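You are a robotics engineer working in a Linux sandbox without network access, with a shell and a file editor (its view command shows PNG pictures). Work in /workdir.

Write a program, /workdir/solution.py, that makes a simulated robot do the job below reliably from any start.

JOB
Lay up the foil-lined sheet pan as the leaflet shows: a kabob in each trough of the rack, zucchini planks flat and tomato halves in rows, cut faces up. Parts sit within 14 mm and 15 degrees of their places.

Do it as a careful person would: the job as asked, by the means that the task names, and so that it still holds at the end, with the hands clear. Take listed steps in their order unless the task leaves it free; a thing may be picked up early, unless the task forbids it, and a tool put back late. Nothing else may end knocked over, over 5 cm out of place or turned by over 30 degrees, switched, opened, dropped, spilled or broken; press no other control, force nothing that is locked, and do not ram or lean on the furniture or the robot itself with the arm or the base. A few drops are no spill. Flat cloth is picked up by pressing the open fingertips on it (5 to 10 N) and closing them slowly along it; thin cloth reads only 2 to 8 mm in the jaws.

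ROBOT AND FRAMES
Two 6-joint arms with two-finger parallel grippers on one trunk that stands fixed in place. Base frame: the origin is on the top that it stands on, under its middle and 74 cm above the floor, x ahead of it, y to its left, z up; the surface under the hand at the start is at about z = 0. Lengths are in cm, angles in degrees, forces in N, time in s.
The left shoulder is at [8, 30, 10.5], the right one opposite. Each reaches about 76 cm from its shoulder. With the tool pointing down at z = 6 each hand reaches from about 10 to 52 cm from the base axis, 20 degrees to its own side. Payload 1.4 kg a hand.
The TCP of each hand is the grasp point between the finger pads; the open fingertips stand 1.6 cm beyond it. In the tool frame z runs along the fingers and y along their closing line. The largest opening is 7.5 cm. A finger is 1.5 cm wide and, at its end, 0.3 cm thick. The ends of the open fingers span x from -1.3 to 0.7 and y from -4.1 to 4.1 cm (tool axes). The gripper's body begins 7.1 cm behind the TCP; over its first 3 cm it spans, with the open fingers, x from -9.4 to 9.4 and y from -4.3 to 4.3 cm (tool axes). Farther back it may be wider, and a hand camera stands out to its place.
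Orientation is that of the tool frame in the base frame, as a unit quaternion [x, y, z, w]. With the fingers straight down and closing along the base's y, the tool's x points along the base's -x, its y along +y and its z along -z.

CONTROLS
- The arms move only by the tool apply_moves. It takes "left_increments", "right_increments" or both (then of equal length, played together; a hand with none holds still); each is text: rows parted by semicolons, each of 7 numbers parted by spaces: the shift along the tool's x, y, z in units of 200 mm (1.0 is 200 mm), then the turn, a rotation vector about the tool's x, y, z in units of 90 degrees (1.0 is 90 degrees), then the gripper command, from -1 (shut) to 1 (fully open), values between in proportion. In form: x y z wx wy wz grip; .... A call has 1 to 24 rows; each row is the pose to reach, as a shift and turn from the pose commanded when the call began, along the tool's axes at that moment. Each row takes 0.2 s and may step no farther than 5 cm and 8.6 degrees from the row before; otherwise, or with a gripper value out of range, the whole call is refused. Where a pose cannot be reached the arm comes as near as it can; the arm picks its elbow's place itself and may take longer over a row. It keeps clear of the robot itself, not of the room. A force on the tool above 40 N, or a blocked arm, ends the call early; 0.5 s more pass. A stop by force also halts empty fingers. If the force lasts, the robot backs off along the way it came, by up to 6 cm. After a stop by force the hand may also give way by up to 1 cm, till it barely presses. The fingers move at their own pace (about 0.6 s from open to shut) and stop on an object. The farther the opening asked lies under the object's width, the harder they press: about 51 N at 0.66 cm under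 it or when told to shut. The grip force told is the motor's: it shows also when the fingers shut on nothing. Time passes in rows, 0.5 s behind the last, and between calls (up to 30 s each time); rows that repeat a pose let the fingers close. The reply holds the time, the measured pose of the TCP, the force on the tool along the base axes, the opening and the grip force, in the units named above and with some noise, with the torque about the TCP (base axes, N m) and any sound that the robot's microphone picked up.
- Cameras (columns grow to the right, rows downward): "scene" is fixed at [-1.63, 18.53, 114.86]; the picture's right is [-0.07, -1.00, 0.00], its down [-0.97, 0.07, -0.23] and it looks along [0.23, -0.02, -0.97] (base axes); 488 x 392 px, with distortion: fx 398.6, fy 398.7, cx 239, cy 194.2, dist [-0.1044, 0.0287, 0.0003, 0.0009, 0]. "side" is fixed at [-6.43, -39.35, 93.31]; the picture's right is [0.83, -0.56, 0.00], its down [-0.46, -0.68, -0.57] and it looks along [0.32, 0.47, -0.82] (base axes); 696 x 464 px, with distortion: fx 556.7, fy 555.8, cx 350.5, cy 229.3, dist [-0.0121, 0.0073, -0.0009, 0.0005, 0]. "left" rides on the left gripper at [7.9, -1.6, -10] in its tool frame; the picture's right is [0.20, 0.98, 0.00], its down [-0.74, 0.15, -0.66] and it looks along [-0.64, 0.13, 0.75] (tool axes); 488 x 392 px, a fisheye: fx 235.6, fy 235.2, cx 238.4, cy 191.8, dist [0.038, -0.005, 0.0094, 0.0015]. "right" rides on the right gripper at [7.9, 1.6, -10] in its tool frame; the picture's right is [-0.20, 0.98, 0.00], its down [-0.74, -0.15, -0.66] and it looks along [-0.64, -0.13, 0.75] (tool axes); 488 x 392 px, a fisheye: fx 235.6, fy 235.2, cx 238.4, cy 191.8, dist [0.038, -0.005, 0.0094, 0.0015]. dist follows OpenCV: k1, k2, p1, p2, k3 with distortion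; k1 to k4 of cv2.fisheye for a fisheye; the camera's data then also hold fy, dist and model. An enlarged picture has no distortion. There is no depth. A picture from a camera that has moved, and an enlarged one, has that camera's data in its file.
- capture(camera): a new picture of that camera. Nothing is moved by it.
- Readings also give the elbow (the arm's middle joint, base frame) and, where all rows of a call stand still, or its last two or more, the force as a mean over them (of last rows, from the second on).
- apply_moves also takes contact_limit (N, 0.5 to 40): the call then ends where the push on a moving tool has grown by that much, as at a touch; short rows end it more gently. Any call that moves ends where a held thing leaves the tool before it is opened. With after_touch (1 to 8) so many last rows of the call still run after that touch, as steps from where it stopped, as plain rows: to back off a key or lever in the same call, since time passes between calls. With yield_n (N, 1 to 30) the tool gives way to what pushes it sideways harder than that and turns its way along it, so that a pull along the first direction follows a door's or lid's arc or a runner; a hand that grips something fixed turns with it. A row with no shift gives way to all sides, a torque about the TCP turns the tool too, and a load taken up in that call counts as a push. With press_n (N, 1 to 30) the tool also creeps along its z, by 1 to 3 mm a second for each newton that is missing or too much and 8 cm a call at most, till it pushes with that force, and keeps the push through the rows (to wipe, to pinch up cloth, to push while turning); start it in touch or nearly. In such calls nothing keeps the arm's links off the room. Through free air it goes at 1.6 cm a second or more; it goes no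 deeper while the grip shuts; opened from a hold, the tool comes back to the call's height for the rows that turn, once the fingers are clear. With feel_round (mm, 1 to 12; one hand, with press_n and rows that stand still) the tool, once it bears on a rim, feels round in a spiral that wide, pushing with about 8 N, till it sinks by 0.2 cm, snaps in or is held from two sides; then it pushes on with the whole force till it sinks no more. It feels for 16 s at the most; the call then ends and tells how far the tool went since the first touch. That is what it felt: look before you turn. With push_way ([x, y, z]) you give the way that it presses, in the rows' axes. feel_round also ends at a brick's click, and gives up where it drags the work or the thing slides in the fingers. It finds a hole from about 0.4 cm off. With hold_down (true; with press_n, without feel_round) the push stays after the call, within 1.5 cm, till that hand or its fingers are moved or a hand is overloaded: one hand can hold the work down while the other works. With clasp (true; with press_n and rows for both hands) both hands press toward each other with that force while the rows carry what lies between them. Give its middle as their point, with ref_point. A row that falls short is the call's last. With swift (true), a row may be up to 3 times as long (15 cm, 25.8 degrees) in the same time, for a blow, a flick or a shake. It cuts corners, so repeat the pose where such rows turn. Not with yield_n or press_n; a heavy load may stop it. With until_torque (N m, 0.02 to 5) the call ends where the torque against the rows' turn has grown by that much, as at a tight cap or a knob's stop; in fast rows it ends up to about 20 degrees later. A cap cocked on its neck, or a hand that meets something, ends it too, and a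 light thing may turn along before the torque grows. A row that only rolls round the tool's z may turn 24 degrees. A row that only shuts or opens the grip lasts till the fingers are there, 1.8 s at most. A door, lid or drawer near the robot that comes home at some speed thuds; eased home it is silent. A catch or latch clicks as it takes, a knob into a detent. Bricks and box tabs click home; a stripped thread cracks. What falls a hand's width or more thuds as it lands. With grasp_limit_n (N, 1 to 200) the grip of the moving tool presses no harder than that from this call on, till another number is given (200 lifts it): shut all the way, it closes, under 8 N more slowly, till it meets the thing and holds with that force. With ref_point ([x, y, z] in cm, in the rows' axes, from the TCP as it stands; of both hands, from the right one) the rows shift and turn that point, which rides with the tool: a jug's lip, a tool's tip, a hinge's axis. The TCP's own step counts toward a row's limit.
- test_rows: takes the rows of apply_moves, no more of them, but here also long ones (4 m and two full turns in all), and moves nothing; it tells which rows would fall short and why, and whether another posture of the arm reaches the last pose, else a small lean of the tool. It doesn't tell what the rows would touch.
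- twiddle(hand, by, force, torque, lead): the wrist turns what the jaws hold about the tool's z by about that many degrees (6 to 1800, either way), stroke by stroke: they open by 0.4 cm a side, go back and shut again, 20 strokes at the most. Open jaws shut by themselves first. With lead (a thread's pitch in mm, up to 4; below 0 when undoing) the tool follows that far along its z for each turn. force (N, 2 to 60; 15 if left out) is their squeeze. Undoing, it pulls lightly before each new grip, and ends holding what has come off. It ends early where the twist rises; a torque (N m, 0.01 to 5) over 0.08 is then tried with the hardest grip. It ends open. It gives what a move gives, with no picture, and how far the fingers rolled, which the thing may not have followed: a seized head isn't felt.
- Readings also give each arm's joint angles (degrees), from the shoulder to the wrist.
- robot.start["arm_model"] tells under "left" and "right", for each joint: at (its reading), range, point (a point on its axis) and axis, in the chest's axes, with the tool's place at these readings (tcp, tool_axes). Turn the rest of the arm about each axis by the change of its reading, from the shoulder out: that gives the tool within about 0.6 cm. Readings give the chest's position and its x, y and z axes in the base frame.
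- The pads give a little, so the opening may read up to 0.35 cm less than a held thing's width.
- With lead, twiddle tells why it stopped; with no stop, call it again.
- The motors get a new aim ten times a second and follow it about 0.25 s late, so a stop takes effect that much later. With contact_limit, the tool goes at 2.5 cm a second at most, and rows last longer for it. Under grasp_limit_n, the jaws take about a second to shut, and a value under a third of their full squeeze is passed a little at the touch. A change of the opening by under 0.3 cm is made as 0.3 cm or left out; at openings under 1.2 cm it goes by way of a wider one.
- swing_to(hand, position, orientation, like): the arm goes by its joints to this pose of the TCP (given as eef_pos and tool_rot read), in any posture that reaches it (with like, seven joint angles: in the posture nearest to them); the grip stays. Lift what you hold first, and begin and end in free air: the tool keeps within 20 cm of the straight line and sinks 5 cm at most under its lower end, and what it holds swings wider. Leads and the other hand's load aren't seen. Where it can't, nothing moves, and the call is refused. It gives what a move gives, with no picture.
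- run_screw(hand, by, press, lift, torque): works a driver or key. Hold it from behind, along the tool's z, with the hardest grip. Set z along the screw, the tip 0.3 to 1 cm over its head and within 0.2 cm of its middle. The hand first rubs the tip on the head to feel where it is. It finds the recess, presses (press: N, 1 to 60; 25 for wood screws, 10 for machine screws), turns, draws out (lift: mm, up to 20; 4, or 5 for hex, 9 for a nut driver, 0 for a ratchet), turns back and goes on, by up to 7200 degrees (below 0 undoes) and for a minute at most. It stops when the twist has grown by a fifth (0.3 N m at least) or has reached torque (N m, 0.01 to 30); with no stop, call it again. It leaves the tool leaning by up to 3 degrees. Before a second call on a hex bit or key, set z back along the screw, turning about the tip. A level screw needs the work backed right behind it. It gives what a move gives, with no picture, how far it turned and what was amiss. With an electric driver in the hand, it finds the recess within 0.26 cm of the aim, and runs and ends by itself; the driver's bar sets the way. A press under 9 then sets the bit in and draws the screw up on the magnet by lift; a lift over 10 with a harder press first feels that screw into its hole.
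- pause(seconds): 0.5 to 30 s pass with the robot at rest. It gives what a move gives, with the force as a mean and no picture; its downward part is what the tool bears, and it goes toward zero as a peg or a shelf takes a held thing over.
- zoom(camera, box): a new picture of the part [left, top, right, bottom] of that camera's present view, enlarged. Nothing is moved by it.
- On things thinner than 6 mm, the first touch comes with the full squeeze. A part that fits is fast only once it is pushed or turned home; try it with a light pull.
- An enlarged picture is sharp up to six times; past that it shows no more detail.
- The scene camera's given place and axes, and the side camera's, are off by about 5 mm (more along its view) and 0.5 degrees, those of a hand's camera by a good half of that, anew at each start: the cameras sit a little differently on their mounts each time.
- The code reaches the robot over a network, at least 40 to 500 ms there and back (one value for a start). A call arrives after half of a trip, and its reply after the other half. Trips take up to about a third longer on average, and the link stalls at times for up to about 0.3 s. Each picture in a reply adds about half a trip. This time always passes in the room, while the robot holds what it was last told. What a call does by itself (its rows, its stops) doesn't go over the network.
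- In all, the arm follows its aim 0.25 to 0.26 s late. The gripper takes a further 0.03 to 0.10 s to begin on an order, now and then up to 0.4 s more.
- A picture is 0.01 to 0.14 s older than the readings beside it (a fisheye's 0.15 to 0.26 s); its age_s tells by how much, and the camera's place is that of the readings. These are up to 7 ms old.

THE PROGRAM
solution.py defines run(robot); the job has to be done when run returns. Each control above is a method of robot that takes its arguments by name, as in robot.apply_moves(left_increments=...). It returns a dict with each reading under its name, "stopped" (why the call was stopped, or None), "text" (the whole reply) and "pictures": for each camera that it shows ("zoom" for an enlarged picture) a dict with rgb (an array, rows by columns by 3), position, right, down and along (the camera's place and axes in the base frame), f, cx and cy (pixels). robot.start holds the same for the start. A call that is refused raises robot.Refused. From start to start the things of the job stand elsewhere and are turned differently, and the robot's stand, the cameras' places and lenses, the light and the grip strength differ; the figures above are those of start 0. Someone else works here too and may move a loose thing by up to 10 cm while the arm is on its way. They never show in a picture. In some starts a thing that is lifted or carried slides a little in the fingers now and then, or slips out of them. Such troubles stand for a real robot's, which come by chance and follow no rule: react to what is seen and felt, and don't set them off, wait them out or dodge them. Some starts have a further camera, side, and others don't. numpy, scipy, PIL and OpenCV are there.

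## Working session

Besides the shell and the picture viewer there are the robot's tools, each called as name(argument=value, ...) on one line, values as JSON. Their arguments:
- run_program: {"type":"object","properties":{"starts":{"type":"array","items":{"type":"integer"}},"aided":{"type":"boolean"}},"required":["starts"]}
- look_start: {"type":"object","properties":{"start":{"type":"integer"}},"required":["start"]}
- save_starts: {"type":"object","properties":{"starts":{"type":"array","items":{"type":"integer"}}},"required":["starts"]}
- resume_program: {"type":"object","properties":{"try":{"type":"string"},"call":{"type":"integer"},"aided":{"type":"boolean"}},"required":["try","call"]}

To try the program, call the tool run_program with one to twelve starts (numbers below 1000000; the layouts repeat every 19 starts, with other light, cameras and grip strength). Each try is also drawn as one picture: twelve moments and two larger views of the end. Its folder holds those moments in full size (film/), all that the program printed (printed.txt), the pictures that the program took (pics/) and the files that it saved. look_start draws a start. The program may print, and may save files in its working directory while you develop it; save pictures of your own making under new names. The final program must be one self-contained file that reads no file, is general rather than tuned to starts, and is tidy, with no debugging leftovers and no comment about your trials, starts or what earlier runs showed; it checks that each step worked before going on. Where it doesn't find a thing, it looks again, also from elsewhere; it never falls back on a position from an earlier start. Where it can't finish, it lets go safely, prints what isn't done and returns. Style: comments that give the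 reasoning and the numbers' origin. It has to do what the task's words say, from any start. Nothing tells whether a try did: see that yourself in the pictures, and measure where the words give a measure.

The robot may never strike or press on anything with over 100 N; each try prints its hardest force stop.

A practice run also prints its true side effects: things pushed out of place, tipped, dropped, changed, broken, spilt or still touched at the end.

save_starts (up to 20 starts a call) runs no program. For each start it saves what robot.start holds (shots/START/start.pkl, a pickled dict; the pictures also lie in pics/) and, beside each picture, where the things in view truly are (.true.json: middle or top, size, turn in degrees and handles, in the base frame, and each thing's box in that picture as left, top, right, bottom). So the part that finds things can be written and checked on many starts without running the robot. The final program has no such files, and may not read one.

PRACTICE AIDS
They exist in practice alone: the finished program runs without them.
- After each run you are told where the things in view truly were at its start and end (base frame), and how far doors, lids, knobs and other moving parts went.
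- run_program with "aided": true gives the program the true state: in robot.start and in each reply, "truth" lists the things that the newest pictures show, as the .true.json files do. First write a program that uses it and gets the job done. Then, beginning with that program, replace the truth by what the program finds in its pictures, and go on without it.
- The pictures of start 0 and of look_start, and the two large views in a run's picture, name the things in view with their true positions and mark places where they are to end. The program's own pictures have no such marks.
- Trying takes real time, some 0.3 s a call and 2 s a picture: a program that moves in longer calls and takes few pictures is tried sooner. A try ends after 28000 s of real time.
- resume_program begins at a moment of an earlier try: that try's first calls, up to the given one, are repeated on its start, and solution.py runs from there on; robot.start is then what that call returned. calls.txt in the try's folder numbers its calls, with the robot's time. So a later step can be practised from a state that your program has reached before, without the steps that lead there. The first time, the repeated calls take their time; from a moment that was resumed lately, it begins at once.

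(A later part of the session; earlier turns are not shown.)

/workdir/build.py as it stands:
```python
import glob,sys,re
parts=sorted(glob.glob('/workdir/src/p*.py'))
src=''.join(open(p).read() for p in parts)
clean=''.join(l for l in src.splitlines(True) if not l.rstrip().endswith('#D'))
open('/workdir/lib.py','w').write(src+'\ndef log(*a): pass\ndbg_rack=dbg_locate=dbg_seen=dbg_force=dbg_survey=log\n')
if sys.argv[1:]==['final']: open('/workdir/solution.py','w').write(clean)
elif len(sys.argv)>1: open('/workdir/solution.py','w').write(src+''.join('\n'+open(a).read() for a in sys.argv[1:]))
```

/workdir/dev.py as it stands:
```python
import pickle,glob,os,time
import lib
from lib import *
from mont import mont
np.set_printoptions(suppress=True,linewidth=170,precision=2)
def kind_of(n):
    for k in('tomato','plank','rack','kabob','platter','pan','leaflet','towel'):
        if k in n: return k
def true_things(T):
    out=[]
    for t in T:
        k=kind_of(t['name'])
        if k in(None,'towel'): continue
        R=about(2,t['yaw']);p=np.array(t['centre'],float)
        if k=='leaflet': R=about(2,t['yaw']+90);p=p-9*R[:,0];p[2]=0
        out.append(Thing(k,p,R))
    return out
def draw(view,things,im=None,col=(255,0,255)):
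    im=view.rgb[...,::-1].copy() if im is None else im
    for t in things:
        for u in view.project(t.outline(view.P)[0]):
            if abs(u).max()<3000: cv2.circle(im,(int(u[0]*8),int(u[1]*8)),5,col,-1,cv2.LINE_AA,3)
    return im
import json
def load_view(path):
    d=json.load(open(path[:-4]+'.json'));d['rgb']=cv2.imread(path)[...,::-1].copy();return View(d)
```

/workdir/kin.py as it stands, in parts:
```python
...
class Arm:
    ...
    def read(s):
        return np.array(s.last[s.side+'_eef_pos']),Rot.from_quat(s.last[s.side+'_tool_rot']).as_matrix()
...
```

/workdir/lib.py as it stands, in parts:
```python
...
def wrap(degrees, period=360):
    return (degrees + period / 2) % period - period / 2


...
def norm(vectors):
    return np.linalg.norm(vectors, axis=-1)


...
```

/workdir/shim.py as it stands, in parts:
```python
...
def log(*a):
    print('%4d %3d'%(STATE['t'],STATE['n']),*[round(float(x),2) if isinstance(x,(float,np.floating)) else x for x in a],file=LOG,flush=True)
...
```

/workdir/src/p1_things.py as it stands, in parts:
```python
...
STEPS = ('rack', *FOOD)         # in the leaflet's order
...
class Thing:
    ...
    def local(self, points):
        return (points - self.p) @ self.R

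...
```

```bash
cd /workdir && cat o1.txt; grep -n "SQUEEZE\|def jaws\|def glitter" src/*.py
cat > ev.py <<'E'
"""final true errors of runs: python3 ev.py runs/NNN_*"""
from p1 import *
import sys,re
NOM={'rack':[(0,8.5)],'kabob':[(x,8.5) for x in (7.15,2.38,-2.38,-7.15)],'plank':[(x,-3.65) for x in (7.15,2.38,-2.38,-7.15)],'tomato':[(x,-11.85) for x in (6.53,0,-6.53)]}
for run in sys.argv[1:]:
    L=open(f'{run}/log.txt').read()
    T=pickle.load(open(f'{run}/truth.pkl','rb'));o=[]
    if T:
        last=max(T);truth=[]
        for n in range(last,last-7,-1):
            for t in T.get(n,[]):
                if not any(s['name']==t['name'] and norm(np.array(s['centre'])-t['centre'])<.5 for s in truth): truth.append(t)
        th=true_things(truth)
    else: th=[Thing(*t) for t in pickle.load(open(f'{run}/rec.pkl','rb'))[-1][1]];truth=[]
    pan=[t for t in th if t.kind=='pan'][0]
    for k,P in NOM.items():
        E=[]
        for t in th:
            if t.kind==k:
                d=pan.local(t.p)[:2]-np.array(P);d=d[norm(d).argmin()];E.append([*d,0 if k=='tomato' else wrap(t.yaw-pan.yaw-90,180)])
        E=np.array(E).reshape(-1,3)
        o.append('%s%d %.2f (%+.1f %+.1f) %.0f°'%(k[0],len(E),norm(E[:,:2]).max(),*E[:,:2].mean(0),abs(E[:,2]).max()) if len(E) else k+' none')
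    F=[float(x) for x in re.findall(r'shut \S+ (\S+)',L)]
    print(run[5:],*o,'| moves',L.count('MOVE'),'search',L.count('SEARCH'),'tilted',[t.get('tilt') for t in truth if t.get('tilt') and kind_of(t['name']) in STEPS])
E
python3 build.py shim.py
```

```text
== 8
kabob [52.8 68.3]  l [36.   0.   0.   0.   0.9] [0.   0.   5.1  1.44 1.98]  5.1
kabob [60.9 51.5]  l [0.  0.  0.  0.  0.6] [22.    0.    3.7   4.    0.45]  4.5
plank [34.24 13.68] RELAY [19.  12.5] l [0. 0. 0. 0. 1.] [0.   0.   4.3  1.33 0.  ]  15.6
plank [34.24 13.68] RELAY [19.  12.5] l [0. 0. 0. 0. 1.] [0.   0.   4.3  1.33 0.  ]  15.9
plank [34.24 13.68] RELAY [19.  12.5] l [0. 0. 0. 0. 1.] [0.   0.   4.3  1.33 0.  ]  15.4
plank [34.24 13.68] RELAY [19.  12.5] l [0. 0. 0. 0. 1.] [0.   0.   4.3  1.33 0.  ]  15.6
plank [34.24 13.68] RELAY [19.  12.5] l [0. 0. 0. 0. 1.] [0.   0.   4.3  1.33 0.  ]  15.7
plank [34.24 13.68] RELAY [19.  12.5] l [0. 0. 0. 0. 1.] [0.   0.   4.3  1.33 0.  ]  16.1
plank [34.24 13.68] RELAY [19.  12.5] l [0. 0. 0. 0. 1.] [0.   0.   4.3  1.33 0.  ]  16.3
plank [34.24 13.68] RELAY [19.  12.5] l [0. 0. 0. 0. 1.] [0.   0.   4.3  1.33 0.  ]  16.6
23 moves Not in place: 1 x plank, 3 x tomato
== 5
plank [ 16.2 -28.3]  r [0. 7. 0. 0. 1.] [7.   0.   5.7  2.09 0.6 ]  0.8
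tomato [ 65.5 -31. ]  r [31.   0.   0.   0.   1.2] [0.   0.   6.6  1.36 1.07]  1.3
12 moves The pan is laid up as the leaflet shows.
== 4
12 moves The pan is laid up as the leaflet shows.
src/p2_view.py:37:def glitter(light):
src/p4_arm.py:179:    def jaws(self, opening, limit=200):
src/p6_job.py:12:SQUEEZE = {'rack': (30, 2.6), 'kabob': (5, 2.5), 'plank': (5, 3.1), 'tomato': (2, 4.2)}
src/p6_job.py:169:        limit, least = SQUEEZE[kind]
```

run_program(starts=[3,0,2,5], aided=true)

```text
start 3: the program ran to its end; ended at 799 s after 400 calls; force stops 0; side effects: none; picture: runs/027_start3/film.png
truly, at the start (base frame, cm): foil-lined sheet pan middle [39.1, -3.2, 1.2], turned -1.0 degrees; kabob rack middle [29.7, 29.7, 1.7], turned -3.0 degrees; shaped beef kabob middle [41.2, 48.5, 1.5], turned 115.0 degrees; zucchini plank middle [11.2, -7.9, 0.9], turned -73.0 degrees; shaped beef kabob middle [43.5, 31.7, 1.9], turned -5.0 degrees; zucchini plank middle [33.9, -27.7, 1.3], turned -147.0 degrees; shaped beef kabob middle [43.8, 26.3, 1.9], turned -1.0 degrees; zucchini plank middle [42.7, -29.2, 1.3], turned -88.0 degrees; shaped beef kabob middle [42.9, 20.9, 1.9], turned -5.0 degrees; zucchini plank middle [49.3, -28.4, 1.3], turned -95.0 degrees; tomato half middle [30.9, -39.5, 1.6], turned -90.0 degrees; tomato half middle [30.3, -47.0, 1.3], turned -118.0 degrees; tomato half middle [59.1, -30.4, 1.2], turned -170.0 degrees; vegetable platter middle [39.4, -33.5, 0.6], turned -90.0 degrees; meat platter middle [36.5, 29.4, 0.6], turned -93.0 degrees; leaflet middle [66.4, -4.8, 13.3], turned -91.0 degrees
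truly, at the end (base frame, cm): foil-lined sheet pan middle [39.1, -3.2, 1.2], turned -1.0 degrees; kabob rack middle [39.1, 4.8, 1.7], turned -91.0 degrees; shaped beef kabob middle [31.9, 4.9, 2.8], turned -91.0 degrees; zucchini plank middle [31.8, -6.8, 1.3], turned -91.0 degrees; shaped beef kabob middle [36.7, 4.8, 2.8], turned -91.0 degrees; zucchini plank middle [41.6, -6.9, 1.3], turned -90.0 degrees; shaped beef kabob middle [46.3, 4.4, 2.9], turned -91.0 degrees; zucchini plank middle [36.6, -7.1, 1.3], turned -91.0 degrees; shaped beef kabob middle [41.5, 4.8, 2.8], turned -91.0 degrees; zucchini plank middle [46.6, -7.2, 1.3], turned -91.0 degrees; tomato half middle [45.5, -15.2, 1.6], turned -54.0 degrees; tomato half middle [39.1, -14.9, 1.6], turned 27.0 degrees; tomato half middle [32.4, -14.8, 1.6], turned 34.0 degrees
The pan is laid up as the leaflet shows.

start 0: the program ran to its end; ended at 762 s after 400 calls; force stops 0; side effects: none; picture: runs/027_start0/film.png
truly, at the start (base frame, cm): foil-lined sheet pan middle [25.8, 19.0, 1.2], turned 1.0 degrees; kabob rack middle [16.2, 51.0, 1.8], turned -18.0 degrees; shaped beef kabob middle [35.1, 54.4, 1.9], turned -154.0 degrees; zucchini plank middle [17.4, -9.9, 1.3], turned -81.0 degrees; shaped beef kabob middle [51.0, 64.3, 1.5], turned -27.0 degrees; zucchini plank middle [23.9, -8.5, 1.3], turned -88.0 degrees; shaped beef kabob middle [48.6, 43.6, 1.8], turned 17.0 degrees; zucchini plank middle [30.6, -8.7, 1.3], turned -83.0 degrees; shaped beef kabob middle [33.2, 45.3, 1.9], turned 152.0 degrees; zucchini plank middle [37.1, -7.3, 1.3], turned -90.0 degrees; tomato half middle [18.7, -19.8, 1.6], turned 52.0 degrees; tomato half middle [53.8, -11.7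, 1.2], turned -72.0 degrees; tomato half middle [34.1, -20.8, 1.6], turned -160.0 degrees; leaflet middle [56.2, 17.5, 13.3], turned -90.0 degrees; checked tea towel middle [25.6, -44.0, 1.8], its own corners [[22.6, -36.0, 0.1], [16.8, -41.8, 1.8], [32.5, -54.5, 0.1], [39.5, -39.7, 0.1]], 33% lying open; vegetable platter middle [27.7, -13.3, 0.6], turned -85.0 degrees
truly, at the end (base frame, cm): foil-lined sheet pan middle [25.8, 19.0, 1.2], turned 1.0 degrees; kabob rack middle [25.9, 27.4, 1.7], turned -89.0 degrees; shaped beef kabob middle [28.3, 27.3, 2.9], turned -89.0 degrees; zucchini plank middle [23.6, 15.2, 1.3], turned -89.0 degrees; shaped beef kabob middle [18.7, 27.2, 2.9], turned 91.0 degrees; zucchini plank middle [33.4, 15.2, 1.3], turned -90.0 degrees; shaped beef kabob middle [23.5, 27.4, 2.8], turned 91.0 degrees; zucchini plank middle [28.5, 15.2, 1.3], turned -90.0 degrees; shaped beef kabob middle [33.1, 27.5, 2.9], turned -89.0 degrees; zucchini plank middle [18.6, 15.1, 1.3], turned -89.0 degrees; tomato half middle [26.3, 7.4, 1.6], turned 101.0 degrees; tomato half middle [20.1, 7.3, 1.6], turned -49.0 degrees; tomato half middle [32.5, 7.4, 1.6], turned -100.0 degrees; checked tea towel middle [25.6, -44.0, 1.8], its own corners [[22.6, -36.0, 0.1], [16.8, -41.8, 1.8], [32.5, -54.5, 0.1], [39.5, -39.7, 0.1]], 33% lying open; meat platter middle [29.4, 49.5, 0.6], turned -90.0 degrees
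The pan is laid up as the leaflet shows.

start 2: the program ran to its end; ended at 2238 s after 1280 calls; force stops 0; side effects: pan tomato broken; picture: runs/027_start2/film.png
truly, at the start (base frame, cm): foil-lined sheet pan middle [35.3, 8.7, 1.2], turned -6.0 degrees; kabob rack middle [24.4, 39.6, 1.8], turned -22.0 degrees; shaped beef kabob middle [40.6, 59.0, 1.5], turned 118.0 degrees; zucchini plank middle [19.4, -15.9, 0.9], turned 38.0 degrees; shaped beef kabob middle [68.8, 40.6, 1.5], turned -89.0 degrees; zucchini plank middle [31.5, -14.0, 1.3], turned 2.0 degrees; shaped beef kabob middle [47.3, 42.7, 1.9], turned 124.0 degrees; zucchini plank middle [41.7, -17.7, 1.3], turned -89.0 degrees; shaped beef kabob middle [60.0, 34.3, 1.5], turned -22.0 degrees; zucchini plank middle [48.3, -17.0, 1.3], turned -96.0 degrees; tomato half middle [29.7, -27.9, 1.6], turned -91.0 degrees; tomato half middle [66.3, -26.8, 1.2], turned -56.0 degrees; tomato half middle [51.9, -39.1, 1.2], turned -70.0 degrees; vegetable platter middle [38.3, -21.9, 0.6], turned -91.0 degrees; meat platter middle [39.4, 39.5, 0.6], turned -90.0 degrees; checked tea towel middle [35.6, -54.0, 1.8], its own corners [[32.6, -46.0, 0.1], [26.8, -51.8, 1.8], [42.5, -64.5, 0.1], [49.5, -49.7, 0.1]], 33% lying open
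truly, at the end (base frame, cm): foil-lined sheet pan middle [35.3, 8.7, 1.2], turned -6.0 degrees; kabob rack middle [36.1, 17.2, 1.7], turned 84.0 degrees; shaped beef kabob middle [38.4, 16.8, 2.9], turned 84.0 degrees; zucchini plank middle [32.5, 5.2, 1.3], turned -95.0 degrees; shaped beef kabob middle [29.0, 17.8, 2.9], turned 84.0 degrees; zucchini plank middle [27.6, 5.8, 1.3], turned 85.0 degrees; shaped beef kabob middle [43.3, 16.4, 2.8], turned 84.0 degrees; zucchini plank middle [42.6, 4.1, 1.3], turned -95.0 degrees; shaped beef kabob middle [33.7, 17.7, 2.8], turned -96.0 degrees; zucchini plank middle [37.8, 4.7, 1.3], turned -95.0 degrees; tomato half middle [29.7, -28.0, 1.5], turned -91.0 degrees; tomato half middle [34.4, -3.0, 1.6], turned -20.0 degrees; tomato half middle [40.7, -4.2, 1.6], turned -71.0 degrees; checked tea towel middle [35.6, -54.0, 1.8], its own corners [[32.6, -46.0, 0.1], [26.8, -51.8, 1.8], [42.5, -64.5, 0.1], [49.5, -49.7, 0.1]], 33% lying open
 where it was.
The tomato needs another try: it is no longer where it was.
The tomato needs another try: it is no longer where it was.
The tomato needs another try: it is no longer where it was.
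The tomato needs another try: it is no longer where it was.
The tomato needs another try: it is no longer where it was.
The tomato needs another try: it is no longer where it was.
The tomato needs another try: it is no longer where it was.
The tomato needs another try: it is no longer where it was.
The tomato needs another try: it is no longer where it was.
The tomato needs another try: it is no longer where it was.
The tomato needs another try: it is no longer where it was.
The tomato needs another try: it is no longer where it was.
The tomato needs another try: it is no longer where it was.
The tomato needs another try: it is no longer where it was.
The tomato needs another try: it is no longer where it was.
The tomato needs another try: it is no longer where it was.
The tomato needs another try: it is no longer where it was.
The tomato needs another try: it is no longer where it was.
The tomato needs another try: it is no longer where it was.
The tomato needs another try: it is no longer where it was.
The tomato needs another try: it is no longer where it was.
The tomato needs another try: it is no longer where it was.
The tomato needs another try: it is no longer where it was.
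The tomato needs another try: it is no longer where it was.
The tomato needs another try: it is no longer where it was.
The tomato needs another try: it is no longer where it was.
The tomato needs another try: it is no longer where it was.
The tomato needs another try: it is no longer where it was.
The tomato needs another try: it is no longer where it was.
The tomato needs another try: it is no longer where it was.
The tomato needs another try: it is no longer where it was.
The tomato needs another try: it is no longer where it was.
The tomato needs another try: it is no longer where it was.
The tomato needs another try: it is no longer where it was.
The tomato needs another try: it is no longer where it was.
The tomato needs another try: it is no longer where it was.
The tomato needs another try: it is no longer where it was.
The tomato needs another try: it is no longer where it was.
The tomato needs another try: it is no longer where it was.
The tomato needs another try: it is no longer where it was.
The tomato needs another try: it is no longer where it was.
Not in place: 1 x tomato

start 5: the program ran to its end; ended at 2269 s after 1290 calls; force stops 0; side effects: none; picture: runs/027_start5/film.png
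truly, at the start (base frame, cm): foil-lined sheet pan middle [38.6, -2.9, 1.2], turned 1.0 degrees; kabob rack middle [26.0, 34.9, 1.8], turned 144.0 degrees; shaped beef kabob middle [43.5, 47.0, 1.5], turned 124.0 degrees; zucchini plank middle [13.3, -4.8, 0.9], turned -83.0 degrees; shaped beef kabob middle [61.8, 32.9, 1.5], turned 70.0 degrees; zucchini plank middle [16.2, -28.3, 0.9], turned -115.0 degrees; shaped beef kabob middle [46.9, 26.8, 1.9], turned 2.0 degrees; zucchini plank middle [42.7, -29.2, 1.3], turned -88.0 degrees; shaped beef kabob middle [46.3, 21.4, 1.9], turned -2.0 degrees; zucchini plank middle [49.3, -28.4, 1.3], turned -95.0 degrees; tomato half middle [32.8, -39.5, 1.6], turned -94.0 degrees; tomato half middle [42.0, -52.8, 1.2], turned -136.0 degrees; tomato half middle [65.5, -31.0, 1.2], turned -125.0 degrees; meat platter middle [39.4, 29.5, 0.6], turned -90.0 degrees; vegetable platter middle [39.4, -33.5, 0.6], turned -90.0 degrees; checked tea towel middle [35.6, -64.0, 1.8], its own corners [[32.6, -56.0, 0.1], [26.8, -61.8, 1.8], [42.5, -74.5, 0.1], [49.5, -59.7, 0.1]], 33% lying open
truly, at the end (base frame, cm): foil-lined sheet pan middle [38.6, -2.9, 1.2], turned 1.0 degrees; kabob rack middle [38.0, 6.6, 1.7], turned 90.0 degrees; shaped beef kabob middle [45.2, 6.6, 2.8], turned -90.0 degrees; zucchini plank middle [35.6, -5.2, 1.3], turned -89.0 degrees; shaped beef kabob middle [40.4, 6.6, 2.9], turned 90.0 degrees; zucchini plank middle [30.6, -5.4, 1.3], turned -89.0 degrees; shaped beef kabob middle [35.6, 6.6, 2.9], turned -90.0 degrees; zucchini plank middle [40.5, -5.2, 1.3], turned -90.0 degrees; shaped beef kabob middle [30.8, 6.5, 2.8], turned -90.0 degrees; zucchini plank middle [45.6, -5.3, 1.3], turned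 -89.0 degrees; tomato half middle [44.5, -13.5, 1.6], turned -34.0 degrees; tomato half middle [38.2, -13.5, 1.6], turned 150.0 degrees; tomato half middle [31.3, -13.7, 1.6], turned -89.0 degrees
The plank needs another try: the jaws closed on nothing.
The pan is laid up as the leaflet shows.
```

```bash
cd /workdir; python3 ev.py runs/027*; echo; grep -h -e 'shut' -e STOPPED -e MOVE -e 'seen tomato' runs/027_start2/log.txt | sed -e 's/the commanded pose.*right_gripper_force/ /' -e 's/right_joint.*//' | cut -c1-150 | awk '/tomato/{f=1} f' | head -42; head -8 runs/027_start2/printed.txt
```

```text
027_start0 r1 0.27 (+0.2 -0.1) 0° k4 0.36 (+0.2 -0.2) 0° p4 0.48 (+0.2 -0.2) 1° t3 0.68 (+0.3 +0.2) 0° | moves 12 search 0 tilted [2, 3, 2]
027_start2 r1 0.10 (-0.1 +0.0) 0° k4 0.32 (-0.1 +0.0) 0° p4 0.61 (+0.2 -0.1) 1° t3 25.29 (-0.4 -8.5) 0° | moves 59 search 0 tilted [5, 33, 1]
027_start3 r1 0.52 (-0.1 -0.5) 0° k4 0.78 (-0.1 -0.6) 0° p4 0.47 (+0.1 -0.1) 1° t3 0.25 (+0.1 +0.1) 0° | moves 12 search 0 tilted [3]
027_start5 r1 1.10 (-0.4 +1.0) 1° k4 1.14 (-0.4 +1.0) 1° p4 1.57 (-0.6 +1.3) 1° t3 1.52 (-0.8 +1.2) 0° | moves 42 search 0 tilted [2, 2]

 639 326 MOVE tomato [ 29.   -28.21   1.55] -0.04 -> [39.93 -4.27  1.55] right [0.  0.  0.  0.  1.2] lean 0.0 skew 0 6.6 0.0 0.0
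 655 329   seen tomato [ 28.99 -28.23   1.56] m [-0.01 -0.02  0.01 -0.11  0.04  0.03] support 0.93
 667 337 shut 4.21 0.1
 671 340   STOPPED stopped in row 1 (right hand): the held thing left the tool;  : 0.0 | 
 671 340 shut 4.21 0.0
 675 343   STOPPED stopped in row 1 (right hand): the held thing left the tool;  : 0.0 | 
 675 343 shut 3.74 0.0
 690 358 MOVE tomato [ 28.94 -28.52   1.55] -0.05 -> [39.93 -4.27  1.55] right [0.  0.  0.  0.  1.2] lean 0.0 skew 0 6.6 0.0 0.0
 706 361   seen tomato [ 28.96 -28.01   1.54] m [ 0.02  0.51 -0.01 -0.09  0.   -0.03] support 0.48
 720 375 MOVE tomato [ 28.95 -28.51   1.55] -0.05 -> [39.92 -4.28  1.55] right [10.   0.   0.   0.   1.2] lean 0.0 skew 0 6.6 0.11 0.11
 736 378   seen tomato [ 28.97 -27.97   1.54] m [ 0.03  0.54 -0.01 -0.13 -0.06 -0.17] support 0.47
 750 392 MOVE tomato [ 28.94 -28.51   1.55] -0.05 -> [39.92 -4.27  1.55] right [-20.    0.    0.    0.    1.2] lean 0.0 skew 0 6.6 0.44 0.44
 769 396   seen tomato [ 28.81 -28.14   1.54] m [-0.14  0.37 -0.01 -0.01 -0.06 -0.08] support 0.44
 784 411 MOVE tomato [ 51.02 -39.63   1.15] 0.14 -> [39.92 -4.28  1.55] right [0.  0.  0.  0.  1.2] lean 0.0 skew 0 6.6 0.0 0.0
 805 415   seen tomato [ 51.02 -39.7    1.22] m [ 0.   -0.07  0.07  0.25 -0.07 -0.09] support 0.78
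 818 423 shut 4.33 5.7
 820 425   seen tomato [ 0.08 -0.28  1.64] m [-0.23 -0.    0.04 -0.93  1.54 -0.01] support 0.74
 828 428   seen tomato [ 0.03 -0.32  1.64] m [-0.08 -0.03  0.01  0.01  2.46 -0.02] support 0.75
 854 448 MOVE tomato [ 28.95 -28.52   1.55] -0.06 -> [33.47 -3.53  1.55] right [0.  0.  0.  0.  1.2] lean 0.0 skew 0 6.6 0.0 0.0
 869 451   seen tomato [ 28.96 -27.99   1.54] m [ 0.01  0.53 -0.01 -0.1  -0.05  0.06] support 0.49
 882 465 MOVE tomato [ 28.94 -28.51   1.55] -0.06 -> [33.47 -3.54  1.55] right [0.  0.  0.  0.  1.2] lean 0.0 skew 0 6.6 0.0 0.0
 897 468   seen tomato [ 28.94 -28.02   1.54] m [-0.    0.5  -0.01 -0.09 -0.05  0.08] support 0.49
 911 482 MOVE tomato [ 28.94 -28.51   1.55] -0.05 -> [33.46 -3.54  1.55] right [10.   0.   0.   0.   1.2] lean 0.0 skew 0 6.6 0.11 0.11
 926 485   seen tomato [ 28.97 -27.95   1.54] m [ 0.02  0.56 -0.01 -0.14 -0.1  -0.35] support 0.48
 940 499 MOVE tomato [ 28.95 -28.51   1.55] -0.07 -> [33.47 -3.54  1.55] right [-20.    0.    0.    0.    1.2] lean 0.0 skew 0 6.6 0.44 0.44
 956 503   seen tomato [ 28.8  -28.85   1.55] m [-0.15 -0.34  0.    0.09 -0.07 -0.05] support 0.44
 972 518 MOVE tomato [ 28.95 -28.51   1.55] -0.06 -> [33.47 -3.54  1.55] right [-10.    0.    0.    0.    0.9] lean 0.0 skew 0 6.6 0.56 0.56
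 988 522   seen tomato [ 28.84 -28.91   1.55] m [-0.1  -0.4  -0.    0.14 -0.04  0.04] support 0.46
1003 537 MOVE tomato [ 28.94 -28.51   1.55] -0.05 -> [33.47 -3.54  1.55] right [25.   0.   0.   0.   1.2] lean 0.0 skew 0 6.6 0.69 0.69
1020 541   seen tomato [ 28.87 -27.87   1.52] m [-0.07  0.64 -0.03 -0.17 -0.05  0.27] support 0.44
1035 556 MOVE tomato [ 28.94 -28.5    1.55] -0.05 -> [33.46 -3.55  1.55] right [-20.    0.    0.    0.    0.9] lean 0.0 skew 0 6.6 0.89 0.89
1052 560   seen tomato [ 28.79 -28.8    1.55] m [-0.16 -0.29  0.    0.08 -0.06 -0.04] support 0.44
1067 575 MOVE tomato [ 65.51 -27.42   1.15] 0.04 -> [33.47 -3.54  1.55] right [36.   0.   0.   0.   1.2] lean 0.0 skew 0 6.6 1.44 1.44
1086 579   seen tomato [ 65.38 -27.39   1.21] m [-0.13  0.03  0.06 -0.18 -0.6   0.17] support 0.84
1097 586 shut 4.49 3.2
1099 588   seen tomato [ 0.67 -0.27  1.32] m [-0.    0.03  0.07  0.73  2.52 -0.15] support 0.89
1108 591   seen tomato [ 0.56 -0.3   1.29] m [-0.13 -0.02 -0.01  0.24  3.04 -0.12] support 0.48
1128 607 MOVE tomato [ 28.94 -28.51   1.55] -0.05 -> [27.01 -2.8   1.55] right [0.  0.  0.  0.  1.2] lean 0.0 skew 0 6.6 0.0 0.0
1142 610   seen tomato [ 28.98 -28.77   1.56] m [ 0.03 -0.26  0.01  0.13 -0.09  0.1 ] support 0.43
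1156 624 MOVE tomato [ 28.94 -28.51   1.55] -0.05 -> [27.01 -2.8   1.55] right [0.  0.  0.  0.  1.2] lean 0.0 skew 0 6.6 0.0 0.0
1169 627   seen tomato [ 28.98 -28.77   1.56] m [ 0.04 -0.26  0.01  0.09 -0.08 -0.21] support 0.43
1183 641 MOVE tomato [ 28.95 -28.51   1.55] -0.06 -> [27.01 -2.8   1.55] right [10.   0.   0.   0.   1.2] lean 0.0 skew 0 6.6 0.11 0.11
The tomato needs another try: the jaws closed on nothing.
The tomato needs another try: it is no longer where it was.
The tomato needs another try: it is no longer where it was.
The tomato needs another try: it is no longer where it was.
The tomato needs another try: it is no longer where it was.
The tomato needs another try: it is no longer where it was.
The tomato needs another try: it is no longer where it was.
The tomato needs another try: it is no longer where it was.
```

```bash
cd /workdir && grep -h -e STOPPED -e MOVE -e SEARCH runs/027_start5/log.txt | cut -c1-120 | head -50; grep -o 'pan([^)]*)' runs/027_start5/log.txt | uniq -c | tr '\n' ' '
```

```text
  76  38 MOVE rack [24.78 34.45  2.01] 143.62 -> [37.    5.35  1.7 ] left [ 0.    0.    0.   -2.36  1.  ] lean 0.0 skew 
 126  68 MOVE kabob [45.58 26.62  1.95] 2.29 -> [44.33  5.29  2.9 ] left [10.   0.   0.   0.   0.9] lean 0.0 skew 0 4.3 
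 183  99 MOVE kabob [45.06 21.26  1.95] -1.6 -> [39.6   5.21  2.9 ] left [10.   0.   0.   0.   0.9] lean -8.0 skew 0 5.1
 239 129 MOVE kabob [41.96 46.66  1.55] 123.69 -> [34.88  5.21  2.9 ] left [0.  0.  0.  0.  0.9] lean 0.0 skew 0 5.1 0.0
 300 161 MOVE kabob [60.37 32.83  1.55] 70.52 -> [30.17  5.21  2.9 ] left [-10.    0.    0.    0.    0.9] lean 8.0 skew 
 358 191 MOVE plank [ 48.47 -28.22   1.3 ] 85.92 -> [44.57 -6.64  1.3 ] right [10.  0.  0.  0.  1.] lean 0.0 skew 0 5.7 
 410 219 MOVE plank [ 41.91 -29.08   1.3 ] 92.29 -> [39.63 -6.74  1.3 ] right [0. 0. 0. 0. 1.] lean 0.0 skew 0 5.7 0.0 0
 462 249 MOVE plank [12.41 -5.02  0.9 ] 98.34 -> [34.68 -6.81  1.3 ] right [0. 0. 0. 0. 1.] lean 0.0 skew 0 5.7 0.0 0.6
 512 277 MOVE plank [ 15.63 -28.32   0.9 ] 67.68 -> [29.75 -6.88  1.3 ] right [0.   7.   0.   0.   0.75] lean 7.0 skew 0
 561 312 MOVE plank [ 15.62 -28.32   0.9 ] 67.72 -> [29.76 -6.89  1.3 ] right [0.   7.   0.   0.   0.75] lean 7.0 skew 0
 613 342 MOVE tomato [ 32.21 -39.44   1.55] -0.13 -> [ 43.75 -14.84   1.55] right [0.  0.  0.  0.  1.2] lean 0.0 skew 0 
 663 371 MOVE kabob [34.87  5.31  2.9 ] 89.99 -> [19.    5.    1.55] left [0.  0.  0.  0.  0.9] lean 0.0 skew 0 3.7 0.73
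 715 399 MOVE kabob [30.13  5.33  2.9 ] 90.11 -> [16.5  12.5   1.55] left [0.  0.  0.  0.  0.9] lean 0.0 skew 0 5.1 0.0 
 770 427 MOVE kabob [39.84  5.48  2.9 ] 89.93 -> [39.   25.    1.95] left [0.  0.  0.  0.  0.6] lean 0.0 skew 0 3.7 1.79
 825 459 MOVE kabob [44.39  5.38  2.9 ] 90.44 -> [34.   30.    1.95] left [10.   0.   0.   0.   0.9] lean 0.0 skew 0 5.1
 879 489 MOVE kabob [39.05 25.37  1.95] -0.1 -> [44.38  5.29  2.9 ] left [10.   0.   0.   0.   0.9] lean 0.0 skew 0 5.1 
 933 518 MOVE kabob [44.37  5.39  2.9 ] 90.48 -> [44.   25.    1.95] left [10.   0.   0.   0.   0.9] lean 0.0 skew 0 4.3
 986 549 MOVE rack [37.26  5.21  1.7 ] 90.34 -> [36.93  6.75  1.7 ] left [0.   0.   0.   2.36 1.  ] lean 0.0 skew 0 4.26
1033 579 MOVE rack [36.55  6.59  2.72] 91.95 -> [36.95  5.37  1.7 ] left [0.   0.   0.   2.36 1.  ] lean 0.0 skew 0 4.26
1083 612 MOVE rack [37.06  4.83  1.7 ] 90.6 -> [36.93  6.76  1.7 ] left [0.   0.   0.   2.36 1.  ] lean 0.0 skew 0 4.26 
1130 642 MOVE rack [36.64  6.56  2.31] 91.48 -> [37.03  5.37  1.7 ] left [0.   0.   0.   2.36 1.  ] lean 0.0 skew 0 4.26
1174 670 MOVE kabob [44.03 25.06  1.95] 0.37 -> [44.2   5.53  2.9 ] left [10.   0.   0.   0.   0.9] lean 0.0 skew 0 5.1 
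1231 703 MOVE kabob [18.85  4.78  1.55] 89.57 -> [39.46  5.45  2.9 ] left [0.  0.  0.  0.  0.9] lean 0.0 skew 0 5.1 0.0 
1282 732 MOVE kabob [16.47 12.57  1.55] 44.36 -> [34.72  5.33  2.9 ] left [0.  0.  0.  0.  0.9] lean 0.0 skew 0 5.1 0.0 
1334 762 MOVE kabob [33.95 30.17  1.95] 44.22 -> [30.    5.28  2.9 ] left [0.  0.  0.  0.  0.9] lean 0.0 skew 0 5.1 0.0 
1384 790 MOVE tomato [ 41.44 -52.62   1.15] -0.14 -> [ 37.33 -14.93   1.55] right [-10.    0.    0.    0.    1.2] lean 0
1438 819 MOVE kabob [34.7  5.3  2.9] 90.53 -> [19.    5.    1.55] left [0.  0.  0.  0.  0.9] lean 0.0 skew 0 3.7 0.73 0.
1491 849 MOVE kabob [29.89  5.34  2.9 ] 90.75 -> [16.5  12.5   1.55] left [0.  0.  0.  0.  0.9] lean 0.0 skew 0 5.1 0.0 
1548 878 MOVE kabob [39.54  5.45  2.9 ] 90.62 -> [39.   25.    1.95] left [0.  0.  0.  0.  0.9] lean 0.0 skew 0 4.3 1.04
1604 910 MOVE kabob [44.23  5.56  2.9 ] 90.54 -> [44.   30.    1.95] left [10.   0.   0.   0.   0.9] lean 0.0 skew 0 5.1
1654 939 MOVE rack [37.14  5.41  1.7 ] 90.9 -> [36.93  6.76  1.7 ] left [0.   0.   0.   2.36 1.  ] lean 0.0 skew 0 4.26 
1701 969 MOVE kabob [38.97 25.04  1.95] 0.66 -> [44.03  6.52  2.9 ] left [10.   0.   0.   0.   0.9] lean 0.0 skew 0 5.1 
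1757 999 MOVE kabob [18.93  5.07  1.55] 91.06 -> [39.3   6.51  2.9 ] left [0.  0.  0.  0.  0.9] lean 0.0 skew 0 5.1 0.0 
1809 1027 MOVE kabob [16.52 12.53  1.55] 44.79 -> [34.57  6.39  2.9 ] left [0.  0.  0.  0.  0.9] lean 0.0 skew 0 5.1 0.0
1863 1056 MOVE kabob [43.97 29.97  1.95] 134.72 -> [29.86  6.35  2.9 ] left [0.  0.  0.  0.  0.9] lean 0.0 skew 0 5.1 0.
1913 1086 MOVE plank [29.83 -7.06  1.3 ] 92.28 -> [29.66 -5.45  1.3 ] right [0. 0. 0. 0. 1.] lean 0.0 skew 0 4.3 1.44 0.
1963 1114 MOVE plank [34.67 -6.97  1.3 ] 91.76 -> [34.59 -5.38  1.3 ] right [0. 0. 0. 0. 1.] lean 0.0 skew 0 4.3 1.44 0.
2014 1145 MOVE plank [39.43 -6.73  1.3 ] 91.11 -> [39.53 -5.34  1.3 ] right [10.  0.  0.  0.  1.] lean 0.0 skew 0 4.3 1.
2062 1173 MOVE plank [44.45 -6.68  1.3 ] 91.57 -> [44.45 -5.29  1.3 ] right [18.  0.  0.  0.  1.] lean 0.0 skew 0 4.3 1.
2110 1201 MOVE tomato [ 37.29 -14.87   1.55] 0.09 -> [ 37.14 -13.51   1.55] right [0.  0.  0.  0.  1.2] lean 0.0 skew 0 
2161 1230 MOVE tomato [ 43.69 -15.     1.55] 0.2 -> [ 43.64 -13.46   1.55] right [0.  0.  0.  0.  1.2] lean 0.0 skew 0 6
2211 1259 MOVE tomato [ 64.59 -30.66   1.15] 0.17 -> [ 30.63 -13.58   1.55] right [36.   0.   0.   0.   1.2] lean 0.0 sk
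     12 pan(37.1 -3.1 0)       4 pan(37.0 -1.7 0)       1 pan(37.1 -3.1 0)       2 pan(37.0 -1.7 0)       1 pan(37.1 -3.1 0)       1 pan(37.0 -1.7 0)       2 pan(37.1 -3.1 0)       4 pan(37.2 -3.1 0)       4 pan(37.1 -1.7 0)       1 pan(37.0 -1.7 0)       1 pan(37.1 -1.7 0)      11 pan(37.0 -1.7 0) 
```

```bash
cd /workdir && ls && wc -l src/*.py
```

```text
a1.py
a2.py
a3.py
a4.py
a5.py
a6.py
a7.py
b1.py
b2.py
b3.py
build.py
c1.py
c2.py
c3.py
c4.py
c5.py
c6.py
c7.py
c8.py
c9.py
cam.py
d1.py
d2.py
d3.py
dev.py
e1.py
e2.py
ev.py
g1.py
g2.py
g3.py
g4.py
kin.py
lib.py
mont.py
o1.txt
o2.txt
p1.py
p2.py
p3.py
p4.py
p5.py
p6.py
pandata.pkl
pics
poses.pkl
rackviews.pkl
rect_leaf.py
runs
shim.py
shots
solution.py
src
start0
sub.py
truth.py
v
vis.py
   63 src/p0_base.py
  108 src/p1_things.py
  185 src/p2_view.py
  242 src/p3_survey.py
  237 src/p4_arm.py
  282 src/p5_plan.py
  355 src/p6_job.py
 1472 total
```

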